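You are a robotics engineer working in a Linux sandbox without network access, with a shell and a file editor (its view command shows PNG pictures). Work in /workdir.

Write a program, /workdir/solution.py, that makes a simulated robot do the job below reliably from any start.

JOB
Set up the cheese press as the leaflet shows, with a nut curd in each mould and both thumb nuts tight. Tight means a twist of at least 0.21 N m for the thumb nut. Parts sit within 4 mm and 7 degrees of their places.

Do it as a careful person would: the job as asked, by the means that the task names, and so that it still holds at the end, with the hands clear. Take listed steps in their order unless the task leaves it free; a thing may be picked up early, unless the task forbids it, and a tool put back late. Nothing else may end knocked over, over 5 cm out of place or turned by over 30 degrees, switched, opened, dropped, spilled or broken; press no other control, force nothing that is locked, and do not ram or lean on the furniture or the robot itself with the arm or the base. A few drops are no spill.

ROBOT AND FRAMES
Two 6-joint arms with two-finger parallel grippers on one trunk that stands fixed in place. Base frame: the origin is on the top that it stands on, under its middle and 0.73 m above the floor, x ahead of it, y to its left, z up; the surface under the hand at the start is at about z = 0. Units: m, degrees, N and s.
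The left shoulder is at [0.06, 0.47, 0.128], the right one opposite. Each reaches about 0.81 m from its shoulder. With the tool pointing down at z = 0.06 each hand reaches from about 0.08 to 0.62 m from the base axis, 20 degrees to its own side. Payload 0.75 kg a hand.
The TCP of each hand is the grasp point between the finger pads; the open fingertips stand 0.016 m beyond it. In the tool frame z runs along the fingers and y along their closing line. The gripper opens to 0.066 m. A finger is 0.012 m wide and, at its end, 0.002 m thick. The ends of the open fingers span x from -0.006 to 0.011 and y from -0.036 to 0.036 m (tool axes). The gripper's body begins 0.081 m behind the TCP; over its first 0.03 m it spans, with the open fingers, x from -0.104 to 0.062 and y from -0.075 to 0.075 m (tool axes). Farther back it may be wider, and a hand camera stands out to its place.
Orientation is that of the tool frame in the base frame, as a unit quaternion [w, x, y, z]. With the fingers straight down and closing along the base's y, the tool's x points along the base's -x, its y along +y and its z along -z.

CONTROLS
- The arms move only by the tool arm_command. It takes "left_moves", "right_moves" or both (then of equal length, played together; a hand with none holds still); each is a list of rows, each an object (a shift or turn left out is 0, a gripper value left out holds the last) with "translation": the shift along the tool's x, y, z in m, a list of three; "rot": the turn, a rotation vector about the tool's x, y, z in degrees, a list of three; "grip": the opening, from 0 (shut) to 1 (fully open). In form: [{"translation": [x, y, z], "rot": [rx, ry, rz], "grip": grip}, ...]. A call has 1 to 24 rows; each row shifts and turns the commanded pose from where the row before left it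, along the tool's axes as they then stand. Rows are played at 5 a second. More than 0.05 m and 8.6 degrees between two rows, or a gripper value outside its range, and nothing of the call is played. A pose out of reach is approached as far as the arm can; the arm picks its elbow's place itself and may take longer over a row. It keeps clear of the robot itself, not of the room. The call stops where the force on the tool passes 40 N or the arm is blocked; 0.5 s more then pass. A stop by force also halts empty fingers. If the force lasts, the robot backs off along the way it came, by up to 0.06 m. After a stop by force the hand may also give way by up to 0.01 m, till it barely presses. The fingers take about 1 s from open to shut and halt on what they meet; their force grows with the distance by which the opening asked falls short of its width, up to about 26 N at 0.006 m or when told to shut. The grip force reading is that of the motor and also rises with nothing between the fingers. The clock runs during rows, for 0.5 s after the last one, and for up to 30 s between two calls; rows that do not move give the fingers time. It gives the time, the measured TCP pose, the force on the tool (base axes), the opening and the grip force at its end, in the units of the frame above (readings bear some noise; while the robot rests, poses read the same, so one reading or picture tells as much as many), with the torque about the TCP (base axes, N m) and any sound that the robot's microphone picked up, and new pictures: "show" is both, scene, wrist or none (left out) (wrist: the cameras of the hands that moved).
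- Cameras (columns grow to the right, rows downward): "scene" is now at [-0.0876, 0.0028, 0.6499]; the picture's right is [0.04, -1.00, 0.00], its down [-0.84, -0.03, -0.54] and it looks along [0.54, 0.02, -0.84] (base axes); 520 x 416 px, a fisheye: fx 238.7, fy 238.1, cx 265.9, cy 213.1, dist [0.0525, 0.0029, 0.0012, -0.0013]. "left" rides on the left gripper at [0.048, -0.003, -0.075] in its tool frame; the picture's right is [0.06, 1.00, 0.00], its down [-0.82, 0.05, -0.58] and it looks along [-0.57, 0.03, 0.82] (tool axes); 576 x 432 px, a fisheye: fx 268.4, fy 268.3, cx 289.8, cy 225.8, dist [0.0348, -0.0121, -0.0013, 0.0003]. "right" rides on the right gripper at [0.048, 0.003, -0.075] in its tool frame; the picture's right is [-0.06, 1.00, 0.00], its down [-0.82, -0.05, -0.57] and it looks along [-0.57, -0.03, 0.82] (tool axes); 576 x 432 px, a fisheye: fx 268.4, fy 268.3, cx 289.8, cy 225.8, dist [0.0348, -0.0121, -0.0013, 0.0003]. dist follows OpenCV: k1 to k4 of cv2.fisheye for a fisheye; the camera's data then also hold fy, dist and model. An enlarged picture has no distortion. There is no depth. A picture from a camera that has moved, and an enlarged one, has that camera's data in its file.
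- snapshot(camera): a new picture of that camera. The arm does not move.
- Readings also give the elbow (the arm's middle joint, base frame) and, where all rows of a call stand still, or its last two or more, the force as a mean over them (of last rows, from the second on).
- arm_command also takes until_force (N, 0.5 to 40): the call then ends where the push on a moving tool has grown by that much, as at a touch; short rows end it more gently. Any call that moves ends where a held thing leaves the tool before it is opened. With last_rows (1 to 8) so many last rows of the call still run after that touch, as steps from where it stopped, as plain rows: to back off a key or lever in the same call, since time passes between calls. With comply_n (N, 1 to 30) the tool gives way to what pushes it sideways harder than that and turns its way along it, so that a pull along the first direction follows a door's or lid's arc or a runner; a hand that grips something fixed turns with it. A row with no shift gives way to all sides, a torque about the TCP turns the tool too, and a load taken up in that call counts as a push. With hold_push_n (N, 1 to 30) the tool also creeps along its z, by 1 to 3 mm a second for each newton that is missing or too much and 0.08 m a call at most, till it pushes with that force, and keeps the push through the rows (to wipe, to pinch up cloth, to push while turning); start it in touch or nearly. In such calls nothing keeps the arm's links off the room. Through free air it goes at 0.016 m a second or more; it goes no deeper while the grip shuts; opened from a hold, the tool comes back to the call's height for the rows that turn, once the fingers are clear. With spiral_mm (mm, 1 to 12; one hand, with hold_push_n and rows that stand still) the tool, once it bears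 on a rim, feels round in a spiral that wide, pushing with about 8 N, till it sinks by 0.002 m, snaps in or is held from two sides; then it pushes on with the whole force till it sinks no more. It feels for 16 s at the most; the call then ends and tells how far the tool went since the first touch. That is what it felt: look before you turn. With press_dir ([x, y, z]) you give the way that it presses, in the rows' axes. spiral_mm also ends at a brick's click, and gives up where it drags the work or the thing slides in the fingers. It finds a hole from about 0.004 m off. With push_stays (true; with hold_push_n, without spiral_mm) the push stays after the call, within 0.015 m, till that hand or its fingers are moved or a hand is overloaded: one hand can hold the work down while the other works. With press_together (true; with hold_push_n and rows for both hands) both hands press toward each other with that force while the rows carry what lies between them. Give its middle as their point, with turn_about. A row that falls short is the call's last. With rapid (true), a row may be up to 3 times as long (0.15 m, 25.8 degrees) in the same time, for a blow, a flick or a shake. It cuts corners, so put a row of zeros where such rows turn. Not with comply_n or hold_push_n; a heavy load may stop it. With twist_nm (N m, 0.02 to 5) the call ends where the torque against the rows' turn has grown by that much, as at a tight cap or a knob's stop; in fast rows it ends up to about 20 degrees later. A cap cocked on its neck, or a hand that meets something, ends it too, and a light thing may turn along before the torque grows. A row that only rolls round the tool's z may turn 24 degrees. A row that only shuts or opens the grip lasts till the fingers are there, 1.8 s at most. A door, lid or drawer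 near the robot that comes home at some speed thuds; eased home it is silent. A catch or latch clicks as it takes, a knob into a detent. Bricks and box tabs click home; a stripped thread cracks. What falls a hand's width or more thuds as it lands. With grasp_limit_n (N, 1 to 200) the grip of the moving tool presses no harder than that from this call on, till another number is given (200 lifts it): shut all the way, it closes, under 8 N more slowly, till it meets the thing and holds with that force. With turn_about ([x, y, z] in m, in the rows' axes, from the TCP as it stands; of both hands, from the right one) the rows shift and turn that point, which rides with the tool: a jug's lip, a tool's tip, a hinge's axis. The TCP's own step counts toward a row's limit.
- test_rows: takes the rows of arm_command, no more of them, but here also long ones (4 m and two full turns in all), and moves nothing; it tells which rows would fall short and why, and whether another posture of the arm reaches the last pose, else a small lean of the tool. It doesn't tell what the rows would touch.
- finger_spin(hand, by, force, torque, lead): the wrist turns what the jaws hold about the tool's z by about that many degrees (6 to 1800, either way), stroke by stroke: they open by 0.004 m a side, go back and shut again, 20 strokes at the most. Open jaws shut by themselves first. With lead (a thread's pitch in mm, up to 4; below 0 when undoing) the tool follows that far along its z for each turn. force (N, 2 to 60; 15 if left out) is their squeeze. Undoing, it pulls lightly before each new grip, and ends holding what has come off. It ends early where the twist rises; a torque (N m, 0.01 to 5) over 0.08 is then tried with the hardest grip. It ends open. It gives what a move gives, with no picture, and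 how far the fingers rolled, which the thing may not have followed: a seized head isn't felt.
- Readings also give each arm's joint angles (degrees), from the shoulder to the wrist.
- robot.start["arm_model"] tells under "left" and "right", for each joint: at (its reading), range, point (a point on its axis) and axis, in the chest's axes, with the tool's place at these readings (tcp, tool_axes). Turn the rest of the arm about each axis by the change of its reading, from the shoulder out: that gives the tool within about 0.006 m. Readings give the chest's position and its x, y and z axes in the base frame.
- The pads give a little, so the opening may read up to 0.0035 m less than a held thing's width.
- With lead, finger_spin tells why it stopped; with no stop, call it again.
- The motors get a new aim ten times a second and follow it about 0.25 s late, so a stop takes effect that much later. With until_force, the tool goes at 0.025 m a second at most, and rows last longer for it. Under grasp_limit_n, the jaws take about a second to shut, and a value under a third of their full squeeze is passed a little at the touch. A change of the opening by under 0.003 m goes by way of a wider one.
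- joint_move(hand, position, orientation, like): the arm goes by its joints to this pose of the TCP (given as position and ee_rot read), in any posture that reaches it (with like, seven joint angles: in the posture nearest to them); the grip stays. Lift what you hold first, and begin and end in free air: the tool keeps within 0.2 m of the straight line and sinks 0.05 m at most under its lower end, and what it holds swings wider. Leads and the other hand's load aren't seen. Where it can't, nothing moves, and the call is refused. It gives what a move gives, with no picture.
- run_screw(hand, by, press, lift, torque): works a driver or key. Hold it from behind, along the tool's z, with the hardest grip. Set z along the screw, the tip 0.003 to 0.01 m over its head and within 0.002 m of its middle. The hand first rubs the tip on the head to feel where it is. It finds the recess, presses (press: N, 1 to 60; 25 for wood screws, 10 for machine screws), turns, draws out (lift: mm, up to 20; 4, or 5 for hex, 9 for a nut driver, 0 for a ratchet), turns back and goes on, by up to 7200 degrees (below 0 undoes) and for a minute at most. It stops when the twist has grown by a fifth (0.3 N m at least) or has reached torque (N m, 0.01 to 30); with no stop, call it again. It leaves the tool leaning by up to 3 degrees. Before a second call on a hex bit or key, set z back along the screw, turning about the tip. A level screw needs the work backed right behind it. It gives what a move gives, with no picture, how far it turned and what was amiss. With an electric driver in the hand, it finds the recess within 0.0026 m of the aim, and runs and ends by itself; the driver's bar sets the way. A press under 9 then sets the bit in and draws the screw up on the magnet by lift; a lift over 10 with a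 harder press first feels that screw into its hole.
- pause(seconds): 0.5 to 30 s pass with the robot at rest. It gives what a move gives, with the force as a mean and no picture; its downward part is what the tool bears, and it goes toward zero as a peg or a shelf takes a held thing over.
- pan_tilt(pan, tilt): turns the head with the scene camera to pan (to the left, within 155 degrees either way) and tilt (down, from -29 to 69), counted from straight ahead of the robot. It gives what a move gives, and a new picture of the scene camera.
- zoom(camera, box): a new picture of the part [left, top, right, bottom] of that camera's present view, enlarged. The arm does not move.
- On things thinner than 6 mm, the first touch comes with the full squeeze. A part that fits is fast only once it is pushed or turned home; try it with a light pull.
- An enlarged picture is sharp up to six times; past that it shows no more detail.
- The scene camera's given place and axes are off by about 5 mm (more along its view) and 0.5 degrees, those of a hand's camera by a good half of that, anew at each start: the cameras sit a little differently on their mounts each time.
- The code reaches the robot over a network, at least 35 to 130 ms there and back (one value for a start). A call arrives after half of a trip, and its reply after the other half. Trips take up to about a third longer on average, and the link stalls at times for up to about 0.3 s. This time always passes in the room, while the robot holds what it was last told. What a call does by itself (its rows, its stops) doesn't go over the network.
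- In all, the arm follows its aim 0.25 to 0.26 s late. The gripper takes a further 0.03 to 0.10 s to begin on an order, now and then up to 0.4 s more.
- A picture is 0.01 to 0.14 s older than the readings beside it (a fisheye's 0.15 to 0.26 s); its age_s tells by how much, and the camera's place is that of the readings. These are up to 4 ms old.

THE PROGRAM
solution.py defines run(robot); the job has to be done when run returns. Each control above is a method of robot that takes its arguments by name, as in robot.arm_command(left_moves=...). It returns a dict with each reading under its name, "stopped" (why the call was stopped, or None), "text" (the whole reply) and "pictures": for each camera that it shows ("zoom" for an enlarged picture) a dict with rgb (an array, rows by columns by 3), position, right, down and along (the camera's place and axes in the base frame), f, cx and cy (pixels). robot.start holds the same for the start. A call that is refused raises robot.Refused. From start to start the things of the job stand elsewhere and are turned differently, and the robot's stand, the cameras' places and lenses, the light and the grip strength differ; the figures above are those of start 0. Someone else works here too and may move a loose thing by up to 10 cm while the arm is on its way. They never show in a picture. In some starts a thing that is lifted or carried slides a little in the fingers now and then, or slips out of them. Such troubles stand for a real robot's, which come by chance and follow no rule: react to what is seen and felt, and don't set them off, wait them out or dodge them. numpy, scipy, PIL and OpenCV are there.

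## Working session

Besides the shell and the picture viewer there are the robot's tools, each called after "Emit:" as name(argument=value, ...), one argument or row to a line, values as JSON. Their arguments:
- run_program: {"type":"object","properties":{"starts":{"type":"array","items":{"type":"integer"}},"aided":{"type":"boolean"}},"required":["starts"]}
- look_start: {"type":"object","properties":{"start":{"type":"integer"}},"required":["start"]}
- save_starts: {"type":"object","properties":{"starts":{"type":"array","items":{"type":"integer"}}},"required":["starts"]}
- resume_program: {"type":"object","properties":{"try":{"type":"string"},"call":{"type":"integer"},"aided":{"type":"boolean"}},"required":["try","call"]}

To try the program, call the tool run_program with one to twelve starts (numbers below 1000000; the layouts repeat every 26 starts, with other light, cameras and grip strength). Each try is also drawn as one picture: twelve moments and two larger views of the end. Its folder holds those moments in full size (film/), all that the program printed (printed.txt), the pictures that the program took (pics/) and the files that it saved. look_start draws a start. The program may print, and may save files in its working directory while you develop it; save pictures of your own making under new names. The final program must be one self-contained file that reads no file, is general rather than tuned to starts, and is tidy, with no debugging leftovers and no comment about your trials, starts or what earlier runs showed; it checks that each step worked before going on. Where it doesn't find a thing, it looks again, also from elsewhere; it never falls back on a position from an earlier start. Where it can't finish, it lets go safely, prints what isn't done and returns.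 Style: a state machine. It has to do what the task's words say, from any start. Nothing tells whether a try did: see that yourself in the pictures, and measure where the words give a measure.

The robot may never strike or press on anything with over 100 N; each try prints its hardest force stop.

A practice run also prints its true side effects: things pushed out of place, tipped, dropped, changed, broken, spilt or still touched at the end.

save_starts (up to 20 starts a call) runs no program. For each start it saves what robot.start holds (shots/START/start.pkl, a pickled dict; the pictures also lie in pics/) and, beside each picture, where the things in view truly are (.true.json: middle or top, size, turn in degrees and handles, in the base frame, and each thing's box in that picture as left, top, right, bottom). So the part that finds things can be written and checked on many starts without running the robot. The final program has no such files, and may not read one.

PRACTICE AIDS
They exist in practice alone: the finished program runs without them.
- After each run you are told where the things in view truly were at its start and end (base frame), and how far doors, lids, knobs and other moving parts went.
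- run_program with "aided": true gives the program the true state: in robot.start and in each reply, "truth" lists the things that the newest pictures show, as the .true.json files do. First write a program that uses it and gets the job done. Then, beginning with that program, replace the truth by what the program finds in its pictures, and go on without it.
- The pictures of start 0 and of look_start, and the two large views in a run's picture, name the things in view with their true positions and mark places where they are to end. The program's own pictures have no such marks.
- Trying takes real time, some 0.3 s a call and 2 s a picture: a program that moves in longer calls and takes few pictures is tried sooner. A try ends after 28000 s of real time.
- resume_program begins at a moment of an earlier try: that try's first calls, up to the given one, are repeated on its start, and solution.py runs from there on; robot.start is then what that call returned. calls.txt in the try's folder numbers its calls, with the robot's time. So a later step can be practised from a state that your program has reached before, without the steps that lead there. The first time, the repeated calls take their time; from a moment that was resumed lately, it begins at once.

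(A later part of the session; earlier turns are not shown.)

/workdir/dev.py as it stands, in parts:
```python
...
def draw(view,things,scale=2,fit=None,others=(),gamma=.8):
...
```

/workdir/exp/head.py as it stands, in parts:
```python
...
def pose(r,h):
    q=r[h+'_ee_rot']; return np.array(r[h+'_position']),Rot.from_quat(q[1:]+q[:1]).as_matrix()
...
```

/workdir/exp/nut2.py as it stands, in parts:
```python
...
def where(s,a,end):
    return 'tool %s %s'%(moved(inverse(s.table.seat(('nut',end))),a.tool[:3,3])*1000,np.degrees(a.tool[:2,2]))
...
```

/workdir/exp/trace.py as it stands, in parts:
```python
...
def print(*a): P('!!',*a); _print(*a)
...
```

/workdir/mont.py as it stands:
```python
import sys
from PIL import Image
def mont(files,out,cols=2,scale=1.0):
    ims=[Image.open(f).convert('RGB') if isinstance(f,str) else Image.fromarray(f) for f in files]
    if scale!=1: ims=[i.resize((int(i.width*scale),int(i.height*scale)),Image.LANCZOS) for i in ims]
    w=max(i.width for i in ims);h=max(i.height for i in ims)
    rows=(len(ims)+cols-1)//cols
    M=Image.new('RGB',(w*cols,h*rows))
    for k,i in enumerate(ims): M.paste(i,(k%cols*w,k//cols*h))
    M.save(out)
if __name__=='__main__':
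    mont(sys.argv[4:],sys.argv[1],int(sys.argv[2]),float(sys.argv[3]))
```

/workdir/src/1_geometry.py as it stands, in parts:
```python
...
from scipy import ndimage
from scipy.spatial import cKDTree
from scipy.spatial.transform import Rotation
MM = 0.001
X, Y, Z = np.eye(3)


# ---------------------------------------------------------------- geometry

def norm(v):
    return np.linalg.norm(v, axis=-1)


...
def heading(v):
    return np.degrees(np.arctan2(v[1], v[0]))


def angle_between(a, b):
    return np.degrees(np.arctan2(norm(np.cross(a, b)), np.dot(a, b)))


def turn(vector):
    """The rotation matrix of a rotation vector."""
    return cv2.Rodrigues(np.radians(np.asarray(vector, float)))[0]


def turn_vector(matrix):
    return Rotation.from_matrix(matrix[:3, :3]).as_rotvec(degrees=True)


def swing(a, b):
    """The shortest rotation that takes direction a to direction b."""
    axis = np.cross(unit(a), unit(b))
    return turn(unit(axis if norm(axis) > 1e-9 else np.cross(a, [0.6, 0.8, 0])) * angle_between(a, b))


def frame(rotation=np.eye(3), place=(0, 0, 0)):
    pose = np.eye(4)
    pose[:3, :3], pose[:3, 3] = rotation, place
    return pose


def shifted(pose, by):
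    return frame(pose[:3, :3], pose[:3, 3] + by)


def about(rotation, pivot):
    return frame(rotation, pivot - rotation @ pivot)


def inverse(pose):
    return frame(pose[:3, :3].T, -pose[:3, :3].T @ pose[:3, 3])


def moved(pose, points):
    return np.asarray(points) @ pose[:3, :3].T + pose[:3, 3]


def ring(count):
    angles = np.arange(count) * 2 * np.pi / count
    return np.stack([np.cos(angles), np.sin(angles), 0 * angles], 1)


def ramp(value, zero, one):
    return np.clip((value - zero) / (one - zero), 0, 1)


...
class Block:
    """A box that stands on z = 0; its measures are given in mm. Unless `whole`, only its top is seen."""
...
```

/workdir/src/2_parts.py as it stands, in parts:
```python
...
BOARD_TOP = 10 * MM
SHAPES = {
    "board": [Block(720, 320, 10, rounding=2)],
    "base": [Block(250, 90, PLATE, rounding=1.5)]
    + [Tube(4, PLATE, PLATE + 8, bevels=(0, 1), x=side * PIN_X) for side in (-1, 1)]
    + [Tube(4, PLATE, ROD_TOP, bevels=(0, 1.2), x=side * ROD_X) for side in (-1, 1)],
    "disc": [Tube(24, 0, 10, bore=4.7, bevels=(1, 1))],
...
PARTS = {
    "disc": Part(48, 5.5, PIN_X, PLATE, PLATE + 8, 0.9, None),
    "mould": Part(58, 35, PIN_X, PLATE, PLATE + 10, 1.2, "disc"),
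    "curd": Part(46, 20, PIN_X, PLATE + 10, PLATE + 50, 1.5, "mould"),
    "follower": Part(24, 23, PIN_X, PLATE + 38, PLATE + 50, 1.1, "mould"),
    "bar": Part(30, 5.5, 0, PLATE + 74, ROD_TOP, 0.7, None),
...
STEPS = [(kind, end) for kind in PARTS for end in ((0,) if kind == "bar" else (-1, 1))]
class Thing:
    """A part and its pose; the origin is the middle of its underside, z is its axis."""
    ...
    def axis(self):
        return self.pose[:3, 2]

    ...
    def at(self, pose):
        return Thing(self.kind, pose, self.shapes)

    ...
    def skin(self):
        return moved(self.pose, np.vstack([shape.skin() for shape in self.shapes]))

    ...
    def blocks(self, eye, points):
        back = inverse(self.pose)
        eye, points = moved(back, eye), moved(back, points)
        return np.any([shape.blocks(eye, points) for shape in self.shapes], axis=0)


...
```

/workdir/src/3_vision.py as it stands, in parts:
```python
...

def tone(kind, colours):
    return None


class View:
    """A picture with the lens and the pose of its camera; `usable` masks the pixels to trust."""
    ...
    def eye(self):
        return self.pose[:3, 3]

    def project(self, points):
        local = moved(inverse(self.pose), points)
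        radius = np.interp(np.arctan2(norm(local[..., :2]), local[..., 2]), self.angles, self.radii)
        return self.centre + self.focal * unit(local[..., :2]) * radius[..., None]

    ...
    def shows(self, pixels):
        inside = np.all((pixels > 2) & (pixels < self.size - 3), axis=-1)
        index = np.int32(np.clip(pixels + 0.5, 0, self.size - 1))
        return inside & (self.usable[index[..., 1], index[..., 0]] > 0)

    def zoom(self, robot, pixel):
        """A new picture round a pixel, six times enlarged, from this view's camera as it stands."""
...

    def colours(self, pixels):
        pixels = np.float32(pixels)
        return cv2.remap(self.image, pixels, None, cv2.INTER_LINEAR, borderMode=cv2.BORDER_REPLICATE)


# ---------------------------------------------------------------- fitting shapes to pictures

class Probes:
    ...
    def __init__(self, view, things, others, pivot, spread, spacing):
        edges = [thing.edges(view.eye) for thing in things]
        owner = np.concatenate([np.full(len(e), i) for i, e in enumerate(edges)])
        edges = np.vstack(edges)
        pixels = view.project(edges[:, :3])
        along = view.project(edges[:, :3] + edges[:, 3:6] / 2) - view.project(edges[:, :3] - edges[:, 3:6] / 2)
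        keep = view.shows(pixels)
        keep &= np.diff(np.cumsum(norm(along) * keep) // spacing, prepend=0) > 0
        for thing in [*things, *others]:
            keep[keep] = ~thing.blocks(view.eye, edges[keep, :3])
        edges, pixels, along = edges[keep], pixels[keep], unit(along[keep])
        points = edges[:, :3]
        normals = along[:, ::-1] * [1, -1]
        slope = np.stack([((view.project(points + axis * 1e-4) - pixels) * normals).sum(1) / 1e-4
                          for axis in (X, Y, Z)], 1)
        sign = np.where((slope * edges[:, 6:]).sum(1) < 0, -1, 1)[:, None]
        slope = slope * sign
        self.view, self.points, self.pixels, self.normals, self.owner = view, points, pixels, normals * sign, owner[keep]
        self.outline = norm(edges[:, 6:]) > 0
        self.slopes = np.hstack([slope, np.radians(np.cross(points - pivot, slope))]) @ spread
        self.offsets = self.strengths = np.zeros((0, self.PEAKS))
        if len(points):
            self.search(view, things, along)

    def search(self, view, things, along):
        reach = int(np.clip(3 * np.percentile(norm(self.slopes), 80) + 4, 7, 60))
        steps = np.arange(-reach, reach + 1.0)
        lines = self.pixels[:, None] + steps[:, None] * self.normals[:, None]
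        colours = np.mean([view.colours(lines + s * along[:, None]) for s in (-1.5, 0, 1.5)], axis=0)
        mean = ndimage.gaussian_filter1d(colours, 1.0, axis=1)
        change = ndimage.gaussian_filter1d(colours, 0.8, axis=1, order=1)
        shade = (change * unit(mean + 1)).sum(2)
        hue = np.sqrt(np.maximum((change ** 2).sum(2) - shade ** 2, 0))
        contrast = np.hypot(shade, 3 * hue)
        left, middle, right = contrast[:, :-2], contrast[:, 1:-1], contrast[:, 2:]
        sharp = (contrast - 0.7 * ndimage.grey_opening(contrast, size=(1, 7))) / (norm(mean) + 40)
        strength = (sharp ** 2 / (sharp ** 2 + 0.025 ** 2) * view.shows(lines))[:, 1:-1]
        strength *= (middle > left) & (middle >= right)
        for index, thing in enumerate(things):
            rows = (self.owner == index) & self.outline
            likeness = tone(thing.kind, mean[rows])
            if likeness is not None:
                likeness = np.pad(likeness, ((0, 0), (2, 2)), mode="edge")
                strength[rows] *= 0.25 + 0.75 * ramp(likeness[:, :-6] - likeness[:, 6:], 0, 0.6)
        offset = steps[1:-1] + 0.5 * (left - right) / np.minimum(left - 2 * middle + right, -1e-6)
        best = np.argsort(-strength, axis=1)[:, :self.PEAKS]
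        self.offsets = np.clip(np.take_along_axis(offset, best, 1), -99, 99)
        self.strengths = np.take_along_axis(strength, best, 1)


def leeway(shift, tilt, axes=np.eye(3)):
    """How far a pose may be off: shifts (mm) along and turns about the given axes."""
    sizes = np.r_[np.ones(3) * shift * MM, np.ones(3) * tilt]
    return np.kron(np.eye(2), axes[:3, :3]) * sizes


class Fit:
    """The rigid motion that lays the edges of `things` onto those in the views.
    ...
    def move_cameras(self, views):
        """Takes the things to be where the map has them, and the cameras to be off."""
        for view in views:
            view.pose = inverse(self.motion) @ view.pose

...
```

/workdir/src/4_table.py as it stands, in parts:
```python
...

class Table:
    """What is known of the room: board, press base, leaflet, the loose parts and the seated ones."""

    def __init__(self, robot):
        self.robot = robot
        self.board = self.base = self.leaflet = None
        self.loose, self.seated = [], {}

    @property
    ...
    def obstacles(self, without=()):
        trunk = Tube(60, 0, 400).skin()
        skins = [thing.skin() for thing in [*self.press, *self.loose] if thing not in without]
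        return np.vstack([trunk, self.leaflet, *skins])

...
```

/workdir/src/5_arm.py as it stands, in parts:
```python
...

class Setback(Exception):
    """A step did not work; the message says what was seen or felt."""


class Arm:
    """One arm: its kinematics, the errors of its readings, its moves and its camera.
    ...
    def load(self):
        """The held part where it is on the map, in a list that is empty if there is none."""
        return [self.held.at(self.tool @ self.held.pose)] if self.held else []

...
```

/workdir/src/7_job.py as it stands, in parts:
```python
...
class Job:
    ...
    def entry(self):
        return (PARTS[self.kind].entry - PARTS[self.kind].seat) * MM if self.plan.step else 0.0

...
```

View /workdir/v/a.png

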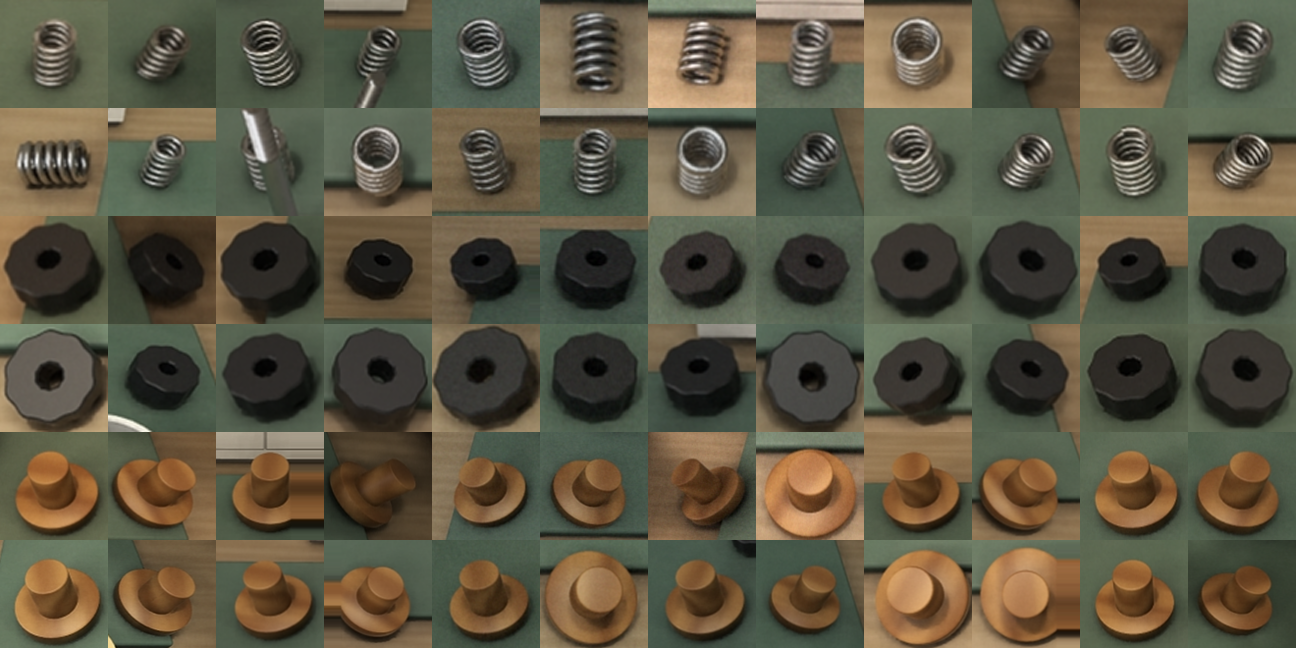

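```bash
cd /workdir && cat > exp/x.py <<'E'
exec(open('dev.py').read())
D=pickle.load(open('exp/sur.pkl','rb'))
def feat(c):
    l=np.log(c+12); return np.stack([l.mean(-1),l[...,0]-l[...,1],l[...,1]-l[...,2]],-1)
PAL=[('board',(0,0,0),(0,110,0)),('board',(-.7,.02,0),(0,110,0)),('wood',(.36,.28,.08),(170,140,90)),('wood',(-.4,.32,.11),(170,140,90)),('cream',(.4,.2,.03),(220,210,170)),('red',(-.3,.75,-.02),(255,0,0)),('red',(.1,.42,-.02),(255,0,0)),
('light',(.35,.17,-.07),(255,255,255)),('dark',(-.7,.16,-.1),(0,0,0)),('disc',(0,-.29,-.47),(0,80,255)),('curd',(.6,.25,.18),(255,255,0)),('curd',(.1,.29,.28),(255,255,0)),('follower',(-.12,.47,.29),(255,120,0)),('bar',(-.55,.5,.1),(120,0,120))]
C=np.array([p[1] for p in PAL]); RGB=np.uint8([p[2] for p in PAL]); out=[]
grid=np.stack(np.meshgrid(np.arange(.66,.03,-.0015),np.arange(.63,-.63,-.0015),[.01],indexing='ij'),-1)[:,:,0]
for s,(W,V,wide) in D.items():
    t=time.time()
    im=wide.colours(wide.project(grid))
    for v in V:
        u=v.project(grid); m=v.shows(u); im[m]=cv2.remap(cv2.GaussianBlur(v.image,(0,0),1.2),np.float32(u),None,cv2.INTER_LINEAR)[m]
    f=feat(im); mid=f[130:300,250:600].reshape(-1,3); ref=np.median(mid[mid[:,1]<np.percentile(mid[:,1],20)+.06],0)
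    lab=norm((f[:,:,None]-ref-C)*[.1,1,1]).argmin(-1)
    out.append(RGB[lab])
print(time.time()-t)
mont([out[i] for i in(0,1,3,6,7,8,9,10)],'v/a.png',2,.8)
E
python3 -c "exec(open('exp/x.py').read())"
```

```text
0.9967882633209229
```

View /workdir/v/a.png

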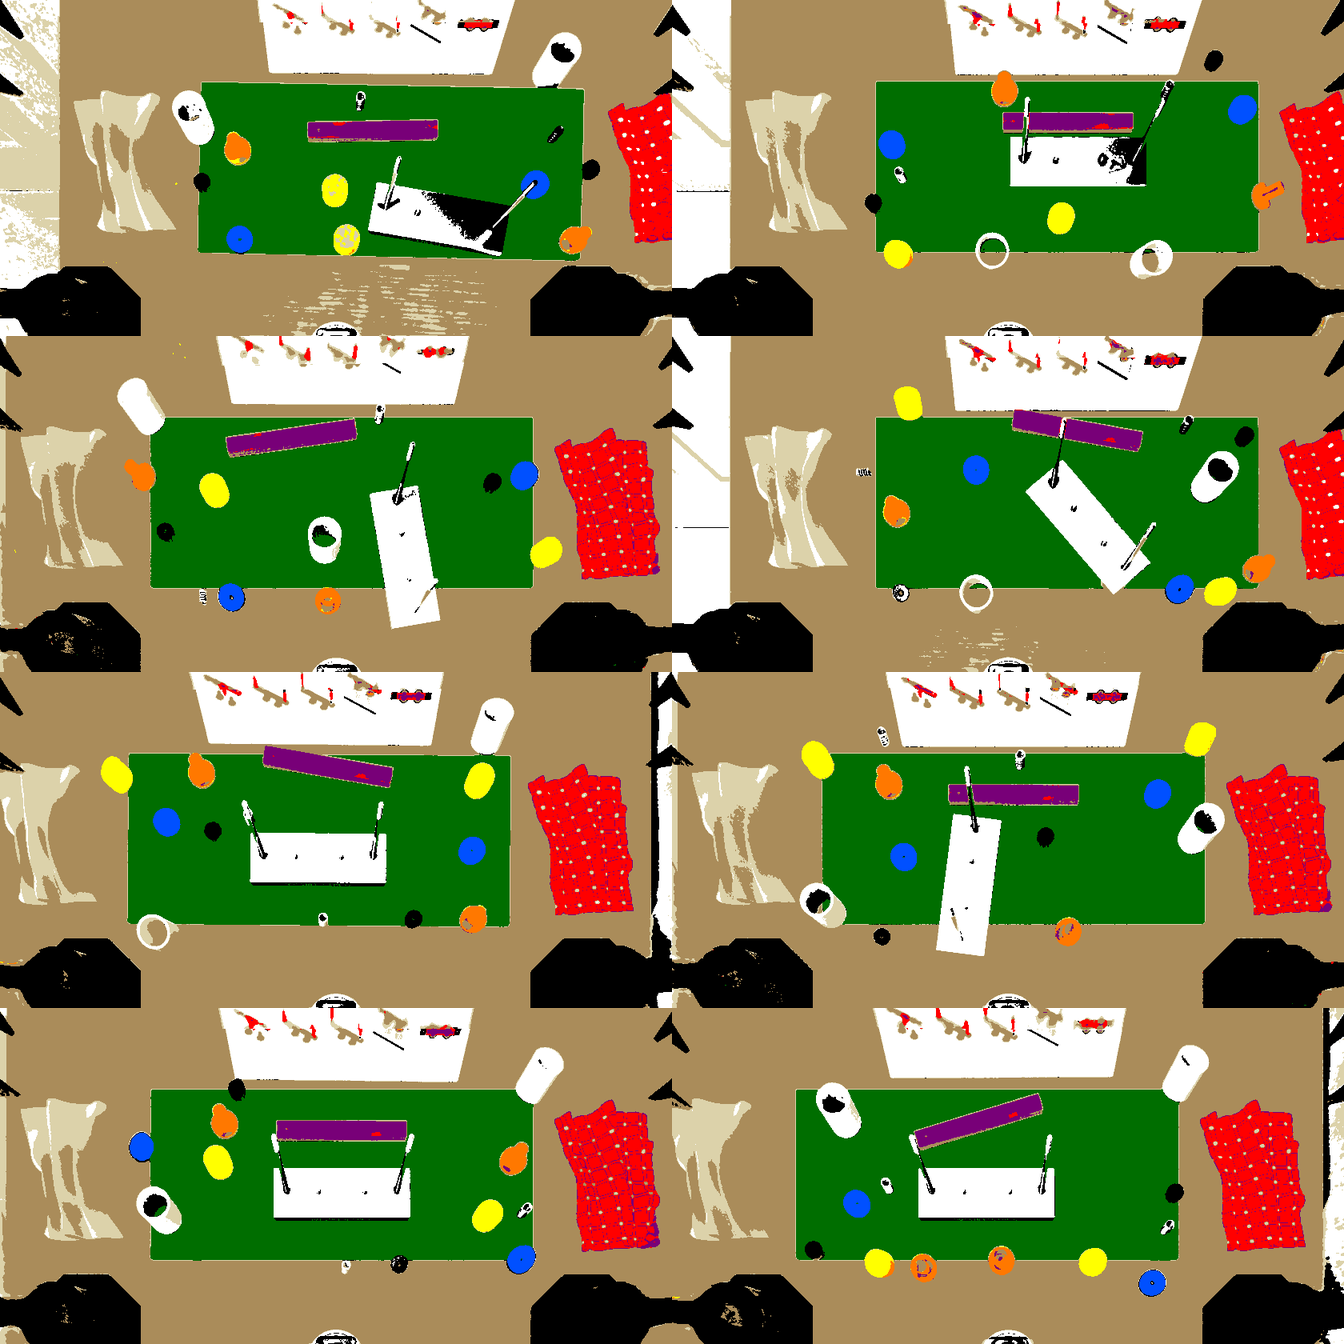

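```bash
cd /workdir && cat > sub.py <<'E'
def sub(f,a,b):
    f=__import__('glob').glob('/workdir/src/%d_*.py'%f)[0] if isinstance(f,int) else f
    s=open(f).read(); assert s.count(a)==1,(f,a,s.count(a)); open(f,'w').write(s.replace(a,b))
E
python3 - <<'E'
from sub import sub
sub(1,'from scipy.spatial import cKDTree','from scipy.optimize import linprog\nfrom scipy.spatial import cKDTree')
sub(2,'''    "base": [Block''','''    "leaflet": [Block(420, 326, 1)],
    "base": [Block''')
sub(3,'''def tone(kind, colours):
    return None
''','''# Colours as logarithms of brightness, of red over green and of green over blue, counted from the board's.
PALETTE = [("board", 0, 0, 0), ("board", -0.7, 0.02, 0), ("wood", 0.36, 0.28, 0.08), ("wood", -0.4, 0.32, 0.11),
           ("cloth", 0.2, 0.2, 0.03), ("cloth", -0.3, 0.75, -0.02), ("cloth", 0.1, 0.42, -0.04),
           ("grey", 0.35, 0.17, -0.07), ("grey", -0.7, 0.16, -0.1), ("disc", 0, -0.29, -0.47),
           ("curd", 0.7, 0.22, 0.15), ("curd", 0.1, 0.29, 0.28), ("follower", -0.12, 0.47, 0.29), ("bar", -0.55, 0.5, 0.1)]
COLOUR_NAMES = np.array([entry[0] for entry in PALETTE])


def tones(rgb):
    return np.log(rgb + 12) @ np.float32([(1 / 3, 1, 0), (1 / 3, -1, 1), (1 / 3, 0, -1)])


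def nearest_colours(rgb, green):
    """The numbers of the palette's colours, given the board's tones in that camera."""
    weights = np.float32([0.1, 1, 1])
    palette = np.float32([entry[1:] for entry in PALETTE]) * weights
    return ((tones(rgb) - green) * weights @ palette.T - (palette ** 2).sum(1) / 2).argmax(-1)


def coloured_like(kind, numbers):
    return (COLOUR_NAMES == (kind if kind in COLOUR_NAMES else "grey"))[numbers]
''')
sub(3,'''        for index, thing in enumerate(things):
            rows = (self.owner == index) & self.outline
            likeness = tone(thing.kind, mean[rows])
            if likeness is not None:
                likeness = np.pad(likeness, ((0, 0), (2, 2)), mode="edge")
                strength[rows] *= 0.25 + 0.75 * ramp(likeness[:, :-6] - likeness[:, 6:], 0, 0.6)
''','')
sub(3,'''        edges = [thing.edges(view.eye) for thing in things]
        owner = np.concatenate([np.full(len(e), i) for i, e in enumerate(edges)])
        edges = np.vstack(edges)
''','''        edges = np.vstack([thing.edges(view.eye) for thing in things])
''')
sub(3,'''        sign = np.where((slope * edges[:, 6:]).sum(1) < 0, -1, 1)[:, None]
        slope = slope * sign
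        self.view, self.points, self.pixels, self.normals, self.owner = view, points, pixels, normals * sign, owner[keep]
        self.outline = norm(edges[:, 6:]) > 0
''','''        self.pixels, self.normals = pixels, normals
''')
sub(3,'self.search(view, things, along)','self.search(view, along)')
sub(3,'def search(self, view, things, along)','def search(self, view, along)')
sub(3,'''# ---------------------------------------------------------------- fitting shapes to pictures
''','''class Chart:
    """The table as seen from one place, cell by cell: its colours, and the cells that no known thing explains."""

    CELL = 1.5 * MM
    POINTS = np.mgrid[-0.03:0.69:CELL, -0.66:0.66:CELL, BOARD_TOP:1].transpose(1, 2, 3, 0)[:, :, 0]

    def __init__(self, wide, closeups=()):
        self.views, self.eye = list(closeups) or [wide], wide.eye
        rgb, self.open = np.zeros(self.POINTS.shape, np.float32), np.zeros(self.POINTS.shape[:2], bool)
        for view in [wide, *closeups]:
            coarse = np.float32(view.project(self.POINTS[::4, ::4] + 1.5 * self.CELL * (X + Y)))
            pixels = cv2.resize(coarse, None, fx=4, fy=4)[:len(rgb), :rgb.shape[1]]
            shown = cv2.remap(view.usable, pixels, None, cv2.INTER_NEAREST) > 0
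            rgb[shown] = view.colours(pixels, blur=0.5 if view is wide else 1.2)[shown]
            self.open |= shown
        hues = tones(rgb[self.open][::7])
        self.green = np.median(hues[np.abs(hues[:, 1] - np.percentile(hues[:, 1], 10)) < 0.05], axis=0)
        self.numbers = nearest_colours(rgb, self.green)

    def cells(self, points):
        rays = points - self.eye
        spots = self.eye + rays * (BOARD_TOP - self.eye[2]) / np.minimum(rays[..., 2:], -MM)
        return np.int32(np.round((spots - self.POINTS[0, 0])[..., :2] / self.CELL))

    def window(self, low, high):
        return tuple(slice(*np.clip((a, b), 0, size)) for a, b, size in zip(low, high, self.open.shape))

    def outline(self, thing):
        """A window of cells round a thing, and those in it that the thing covers."""
        cells = self.cells(thing.skin())
        window = self.window(cells.min(0) - 12, cells.max(0) + 12)
        behind = self.eye + 1.3 * (self.POINTS[window] - self.eye)
        return window, thing.blocks(self.eye, behind.reshape(-1, 3)).reshape(behind.shape[:2])

    def explain(self, thing):
        window, covered = self.outline(thing)
        if covered.any():
            self.open[window] &= ~ndimage.binary_dilation(covered)

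    def hides(self, thing):
        window, covered = self.outline(thing)
        return (covered & self.open[window]).sum() <= 0.6 * covered.sum()

    def matches(self, thing, reach, count=1):
        """The places within reach where a thing's colour fills its outline and ends there, as score and thing."""
        window, covered = self.outline(thing)
        if not covered.any():
            return [(0.0, thing)]
        low, high, steps = np.array([s.start for s in window]), np.array([s.stop for s in window]), int(reach / self.CELL)
        around = self.window(low - steps, high + steps)
        known = np.float32(self.open[around])
        coloured = known * coloured_like(thing.kind, self.numbers[around])

        def share(cells):
            hits, seen = (cv2.matchTemplate(image, np.float32(cells), cv2.TM_CCORR) for image in (coloured, known))
            return hits / np.maximum(0.8 * seen + 0.2 * cells.sum(), 1)

        scores = share(covered) - share(ndimage.binary_dilation(covered, iterations=3) & ~covered)
        found = []
        for _ in range(count):
            peak = np.unravel_index(scores.argmax(), scores.shape)
            shift = (np.add(peak, [s.start for s in around]) - low) * self.CELL
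            shift *= (self.eye[2] - thing.middle[2]) / (self.eye[2] - BOARD_TOP) if thing.kind in PARTS else 1
            found.append((float(scores[peak]), thing.at(shifted(thing.pose, np.r_[shift, 0]))))
            cv2.circle(scores, (int(peak[1]), int(peak[0])), 14, -1.0, -1)
        return found


# ---------------------------------------------------------------- fitting shapes to pictures
''')
sub(3,'''    def colours(self, pixels):
        pixels = np.float32(pixels)
        return cv2.remap(self.image, pixels, None,''','''    def colours(self, pixels, blur=0):
        image = cv2.GaussianBlur(self.image, (0, 0), blur) if blur else self.image
        return cv2.remap(image, np.float32(pixels), None,''')
s=open('src/4_table.py').read()
s=s.replace('''        return np.vstack([trunk, self.leaflet, *skins])''','''        return np.vstack([trunk, self.leaflet.skin(), *skins])''')
s=s.replace('''class Table:''','''Sighting = namedtuple("Sighting", "score thing")


def best_of(sightings, count=1):
    return sorted(itertools.starmap(Sighting, sightings), key=lambda sighting: -sighting.score)[:count]


class Table:''')
s=s.replace('self.board = self.base = self.leaflet = None','self.board = self.base = self.leaflet = self.overview = None')
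s=s.rstrip('\n')+'''

    # Finding things

    def survey(self):
        """Maps everything anew with the scene camera."""
        wide = View(self.robot.pan_tilt(pan=0, tilt=57)["pictures"]["scene"], "scene")
        if self.overview:
            wide.pose = self.overview.pose @ inverse(self.overview.given) @ wide.given
        self.read(wide, [wide.zoom(self.robot, wide.project(X * x) + (column, 0))
                         for x in (0.17, 0.4) for column in (-120, -40, 40, 120)])

    def read(self, wide, closeups):
        if not self.overview:
            self.board = self.find_board(Chart(wide, closeups))
            fit = Fit(closeups, [self.board], leeway([6, 6, 9], 0.6), wide.eye, starts=60, spacing=10)
            if fit.support < 0.3:
                raise Setback("the prep board is not to be seen")
            fit.move_cameras([wide, *closeups])
        self.overview, chart = wide, Chart(wide, closeups)
        self.board = self.refined(chart, self.board, leeway([2, 2, 0.01], [0.001, 0.001, 0.3])).thing
        self.find_press(chart)
        self.find_leaflet(chart)
        for thing in [*self.press, self.leaflet]:
            chart.explain(thing)
        for kind in ("bar", "disc", "curd", "follower", "mould", "nut", "spring"):
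            self.find_loose(chart, kind)

    def refined(self, chart, thing, spread, starts=12):
        others = [other for other in self.things if other and other.kind != thing.kind]
        fit = Fit(chart.views, [thing], spread, thing.middle if thing.kind in PARTS else thing.foot, others, starts)
        return Sighting(fit.support, thing.at(fit.motion @ thing.pose))

    @staticmethod
    def find_board(chart):
        patches, count = ndimage.label(ndimage.binary_opening(coloured_like("board", chart.numbers), iterations=2))
        if not count:
            raise Setback("the prep board is not to be seen")
        largest = patches == np.bincount(patches[patches > 0]).argmax()
        middle, sides, yaw = cv2.minAreaRect(np.float32(chart.POINTS[largest][:, :2]))
        return Thing("board", frame(turn(Z * (yaw + 90 * (sides[0] < sides[1]))), (*middle, 0)))

    def find_leaflet(self, chart):
        standing = frame(turn(Z * -90) @ turn(X * 54.7), self.board.foot + 0.18 * X) @ frame(place=0.163 * Y)
        start = self.leaflet or Thing("leaflet", standing)
        turned = [start.at(about(turn(Z * yaw), start.foot) @ start.pose) for yaw in ([0] if self.leaflet else range(-6, 7, 2))]
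        (_, leaflet), = best_of(chart.matches(thing, 0.1)[0] for thing in turned)
        self.leaflet = self.refined(chart, leaflet, leeway([4, 4, 0.1], [0.3, 0.3, 1])).thing

    def find_press(self, chart):
        """Finds the base, or follows it with all that is on it."""
        if not self.base or not self.follow_press(chart.views, leeway([3, 3, 0.3], [0.3, 0.3, 1])):
            flat = [Thing("base", frame(turn(Z * yaw), self.board.foot + BOARD_TOP * Z), SHAPES["base"][:1]) for yaw in range(0, 180, 4)]
            guesses = [Thing("base", thing.pose) for _, thing in best_of((chart.matches(thing, 0.4)[0] for thing in flat), 3)]
            (score, base), = best_of(self.refined(chart, guess, leeway([3, 3, 0.3], [0.5, 0.5, 2]), 40) for guess in guesses)
            if score < 0.3:
                raise Setback("the press base is not to be seen")
            self.base = self.base or base
            ends = frame(turn(Z * 180 * (base.pose[:3, 0] @ self.base.pose[:3, 0] < 0)))
            self.move_press(base.pose @ ends @ inverse(self.base.pose))

    def follow_press(self, views, spread, others=()):
        fit = Fit(views, self.press, spread, self.base.foot, [*self.loose, *others], starts=12)
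        if fit.support > 0.4:
            self.move_press(fit.motion)
        return fit.support > 0.4

    def move_press(self, motion):
        for thing in self.press:
            thing.pose = motion @ thing.pose

    def find_loose(self, chart, kind):
        """Finds the parts of a kind that are not seated. One that is hidden now is taken to be where it was seen."""
        count = sum(step[0] == kind and step not in self.seated for step in STEPS)
        hidden = [(1.0, part) for part in self.loose if part.kind == kind and chart.hides(part)]
        self.loose = [part for part in self.loose if part.kind != kind]
        if not count:
            return
        samples = [Thing(kind, frame(turn(Z * yaw), self.board.foot + BOARD_TOP * Z)) for yaw in range(0, 180, 4 if kind == "bar" else 180)]
        hints = best_of((match for sample in samples for match in chart.matches(sample, 0.7, 3 * count - 2)), 2 * count)
        found = [self.identify(chart, hint) for score, hint in hints if score > 0.15]
        for score, part in best_of(found + hidden, 9):
            if score > 0.8 and count and all(norm(part.middle - other.middle) > 15 * MM for other in self.loose):
                self.loose.append(part)
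                chart.explain(part)
                part.score = score
                count -= 1

    def identify(self, chart, hint):
        """How a part rests near the place of a hint: standing, leaning on an edge, or lying."""
        best = Sighting(0.0, hint)
        _, hint = chart.matches(hint, 0.025)[0]
        for postures in (self.standing, self.lying):
            for colour, guess in best_of((chart.matches(thing, 0.012)[0] for thing in postures(hint)), 3):
                support, part = self.refined(chart, guess, resting_leeway(guess, 1.5))
                best, = best_of([best, (chart.matches(part, 0)[0][0] + support, part)])
            if best.score > 1.4 and hint.kind != "spring":
                break
        return best

    def standing(self, hint):
        """The ways in which a part stands on its underside about there: on the lowest plane over the ground."""
        shape, upright = hint.shapes[0], frame(hint.pose[:3, :3], hint.foot * [1, 1, 0])
        if isinstance(shape, Tube):
            sole = (ring(24) * np.linspace(0.05, 0.95, 10)[:, None, None] * shape.radius).reshape(-1, 3)
        else:
            sole = np.mgrid[-1:1:60j, -1:1:10j, 0:1].reshape(3, -1).T * shape.half @ upright[:3, :3].T
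        planes = []
        for nudge in np.vstack([0 * X, ring(4) * 6 * MM]):
            foot = upright[:3, 3] + nudge
            ground = self.ground(foot + sole)
            plane = Z * ground[0] if np.ptp(ground) < MM else linprog(Z, -(sole + Z), -ground, bounds=(None, None)).x
            if all(norm((plane - other) * [0.03, 0.03, 1]) > 2 * MM for other in planes):
                planes.append(plane)
                rotation = swing(Z, Z - plane * [1, 1, 0]) @ upright[:3, :3]
                if isinstance(shape, Tube):
                    rotation = turn(Z * heading(-plane)) @ turn(Y * angle_between(Z, rotation[:, 2]))
                yield hint.at(frame(rotation, foot + plane * Z))

    def lying(self, hint):
        """The ways in which a part lies toppled about there."""
        if hint.kind == "bar":
            rotations = [hint.pose[:3, :3] @ turn(X * 90)]
        elif hint.kind == "follower":
            rotations = [turn(Y * 180)] + [turn(Z * yaw) @ turn(Y * 115) for yaw in range(0, 360, 15)]
        else:
            rotations = [turn(Z * yaw) @ turn(Y * 90) for yaw in range(0, 180, 15)]
        for rotation in rotations:
            part = hint.at(frame(rotation, hint.middle - rotation[:, 2] * hint.height / 2))
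            yield part.at(shifted(part.pose, Z * (self.ground(part.middle) - part.skin()[:, 2].min())))


def resting_leeway(part, shift):
    """How far a resting part may be off its supposed pose, given a doubt in mm about its place."""
    if part.axis[2] > 0.9995:
        return leeway([shift, shift, 0.1], [0.1, 0.1, shift])
    if abs(part.axis[2]) < 0.5:
        return leeway([shift, shift, 0.3], [0.5, 0.5, shift * (1 if part.kind == "bar" else 4)])
    return leeway([shift, shift, 0.5], shift * 1.5)


'''
open('src/4_table.py','w').write(s)
sub(5,'''class Setback(Exception):
    """A step did not work; the message says what was seen or felt."""


''','')
sub(1,'''X, Y, Z = np.eye(3)
''','''X, Y, Z = np.eye(3)


class Setback(Exception):
    """A step did not work; the message says what was seen or felt."""
''')
E
cat > exp/det.py <<'E'
exec(open('dev.py').read())
import copy
D=pickle.load(open('exp/sur.pkl','rb')); ims=[]
for s,(W,V,wide) in D.items():
    if 'ONLY' in globals() and s not in ONLY: continue
    true=wide.pose.copy()
    for v in V+[wide]: v.pose=v.given
    T=Table(None); t=time.time(); T.read(wide,V); t1=time.time()-t
    M=true@inverse(wide.pose); o=[]
    for p in [T.board,T.base]+T.loose:
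        q=p.at(M@p.pose); w=min((w for w in W if w.kind==p.kind),key=lambda w:norm(w.middle-q.middle)); e=norm(w.middle-q.middle)*1000; a=angle_between(Z,p.axis)-w.t['tilt']
        if e>1.5 or abs(a)>2 or getattr(p,'score',2)<1.25: o.append('%s %.1fmm %.0f/%d s%.2f'%(p.kind,e,a,w.t['tilt'],getattr(p,'score',0)))
    print(s,'%.1fs'%t1,len(T.loose),'z',round(moved(M,[.33,0,0])[2]*1000,1),turn_vector(M)[:2],'base',round(angle_between(Z,T.base.axis),1),round(T.base.foot[2]*1000,1),'leaf',np.round(moved(M,T.leaflet.foot)*1000),o)
E
python3 -c "exec(open('exp/det.py').read())"
```

```text
26 6.8s 13 z -0.9 [-0.14 -0.21] base 0.1 9.6 leaf [604. -82. 133.] ['disc 2.0mm 0/0 s1.86', 'mould 1.6mm 0/0 s1.65', 'nut 1.9mm 0/0 s1.60', 'nut 3.0mm 1/15 s1.58']
27 6.5s 13 z -0.3 [ 0.   -0.03] base 0.1 10.1 leaf [ 617. -112.  133.] []
28 6.5s 13 z -0.4 [-0.05 -0.03] base 0.1 9.8 leaf [606. -18. 133.] ['spring 0.1mm -0/90 s1.16']
29 6.6s 13 z -0.3 [-0.06 -0.08] base 0.7 9.5 leaf [612. -15. 133.] ['base 3.3mm -0/1 s0.00', 'curd 0.1mm -2/17 s1.58', 'spring 3.9mm 90/0 s1.24', 'spring 1.2mm 0/90 s1.16']
30 6.2s 13 z -0.6 [-0.09 -0.15] base 0.1 9.9 leaf [612. -60. 133.] ['disc 1.6mm 0/0 s1.83', 'curd 1.7mm 0/21 s1.71', 'mould 2.4mm -0/13 s1.76']
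32 6.0s 13 z -0.3 [-0.02 -0.02] base 0.1 9.6 leaf [612. -10. 133.] []
33 7.3s 13 z 13.9 [0.05 0.73] base 1.9 10.0 leaf [617. -49. 143.] ['board 156.5mm 0/0 s0.00', 'base 15.5mm 2/0 s0.00', 'bar 16.1mm 0/0 s1.69', 'disc 16.3mm 0/0 s1.78', 'disc 16.9mm -2/22 s1.68', 'curd 17.1mm -2/20 s1.52', 'curd 13.2mm -19/19 s1.22', 'follower 6.3mm 0/0 s1.59', 'follower 17.2mm 0/0 s1.49', 'mould 4.0mm 0/0 s1.77', 'mould 178.5mm 91/0 s0.97', 'nut 2.6mm 0/0 s1.66', 'nut 23.5mm 75/15 s1.36', 'spring 232.0mm 0/90 s0.95', 'spring 186.8mm -0/90 s0.81']
34 6.3s 11 z -0.9 [-0.07 -0.09] base 0.2 9.6 leaf [610.  31. 133.] ['disc 1.6mm 0/0 s1.81']
35 6.1s 13 z -0.5 [ 0.12 -0.12] base 0.7 9.3 leaf [611. -10. 133.] ['base 4.3mm -0/1 s0.00', 'mould 1.5mm 0/0 s1.78']
36 6.9s 13 z -0.4 [-0.04 -0.09] base 0.3 9.8 leaf [612. -20. 133.] ['mould 2.0mm 1/13 s1.73', 'nut 2.1mm 8/16 s1.50', 'spring 0.7mm 0/0 s1.23']
37 6.1s 12 z -0.4 [ 0.06 -0.13] base 0.2 9.5 leaf [612.  11. 133.] ['spring 5.1mm 90/0 s1.55']
38 5.8s 13 z -0.3 [-0.04 -0.05] base 0.1 10.4 leaf [ 612. -114.  133.] []
```

```bash
cd /workdir && cat > exp/x.py <<'E'
exec(open('dev.py').read())
D=pickle.load(open('exp/sur.pkl','rb')); ims=[]
for s in (33,34,37,29):
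    W,V,wide=D[s]
    c=Chart(wide,V); print(s,c.green)
    T=Table(None); T.overview=wide; T.board=[w for w in W if w.kind=='board'][0]; T.read(wide,V)
    if s==29:
        ims.append(draw(wide,[T.leaflet],4)[300:720,780:1360])
    if s==33:
        ims.append(cv2.applyColorMap(np.uint8(c.numbers*18),cv2.COLORMAP_TURBO)[::-1,::-1][40:460,200:780]); print(T.find_board(c).pose)
    c=Chart(wide,V)
    for t in T.press+[T.leaflet]+[p for p in T.loose if p.kind!='spring']: c.explain(t)
    for w in W:
        if w.kind=='spring':
            print('  true',w.middle*1000,w.t['tilt'],'col %.2f'%c.matches(w,0)[0][0],'sup %.2f'%T.refined(c,w,leeway(.5,1)).score)
    print('  found',[(p.middle*1000,round(p.score,2),round(p.axis[2])) for p in T.loose if p.kind=='spring'])
    print('  hints',[(round(a,2),(b.middle[:2]*1000).round().tolist()) for a,b in c.matches(Thing('spring',frame(place=T.board.foot+.01*Z)),.7,8)])
mont(ims,'v/a.png',2,1)
E
python3 -c "exec(open('exp/x.py').read())"
```

```text
33 [ 4.81 -0.14  0.19]
[[ 0.   -1.    0.    0.35]
 [ 1.    0.    0.    0.04]
 [ 0.    0.    1.    0.  ]
 [ 0.    0.    0.    1.  ]]
  true [404.98 271.3    8.22] 90 col 0.54 sup 0.72
  true [ 482.3  -326.71   22.  ] 0 col 0.92 sup 0.68
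  found [(array([ 486.26, -328.9 ,   18.28]), 1.59, 0), (array([242.04, 438.32,   8.26]), 0.97, 0)]
  hints [(0.64, [481.0, -325.0]), (0.51, [332.0, 417.0]), (0.49, [585.0, -593.0]), (0.48, [238.0, 432.0]), (0.47, [453.0, 364.0]), (0.44, [401.0, 520.0]), (0.38, [363.0, 520.0]), (0.38, [463.0, 430.0])]
34 [ 4.65 -0.13  0.17]
  true [377.43 159.32  21.99] 0 col 0.43 sup 0.72
  true [190.    24.06  22.  ] 0 col 0.62 sup 0.82
  found [(array([190.02,  24.07,  22.  ]), 1.41, 1)]
  hints [(0.69, [192.0, 25.0]), (0.66, [407.0, 607.0]), (0.53, [457.0, 502.0]), (0.43, [430.0, -586.0]), (0.39, [88.0, 368.0]), (0.39, [177.0, -622.0]), (0.39, [380.0, 162.0]), (0.39, [25.0, -365.0])]
37 [ 4.69 -0.12  0.19]
  true [318.11 221.38  21.99] 0 col 0.78 sup 0.73
  true [ 242.32 -291.96   22.  ] 0 col 0.88 sup 0.69
  found [(array([320.82, 222.89,  18.25]), 1.59, 0)]
  hints [(0.64, [319.0, 222.0]), (0.5, [160.0, -591.0]), (0.49, [2.0, -590.0]), (0.47, [416.0, -584.0]), (0.47, [637.0, -586.0]), (0.47, [516.0, -587.0]), (0.45, [436.0, -586.0]), (0.45, [244.0, -297.0])]
29 [ 4.76 -0.1   0.16]Traceback (most recent call last):
  File "<string>", line 1, in <module>
    exec(open('exp/x.py').read())
    ~~~~^^^^^^^^^^^^^^^^^^^^^^^^^
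  File "<string>", line 8, in <module>
  File "<string>", line 11, in draw
AttributeError: 'Probes' object has no attribute 'points'
```

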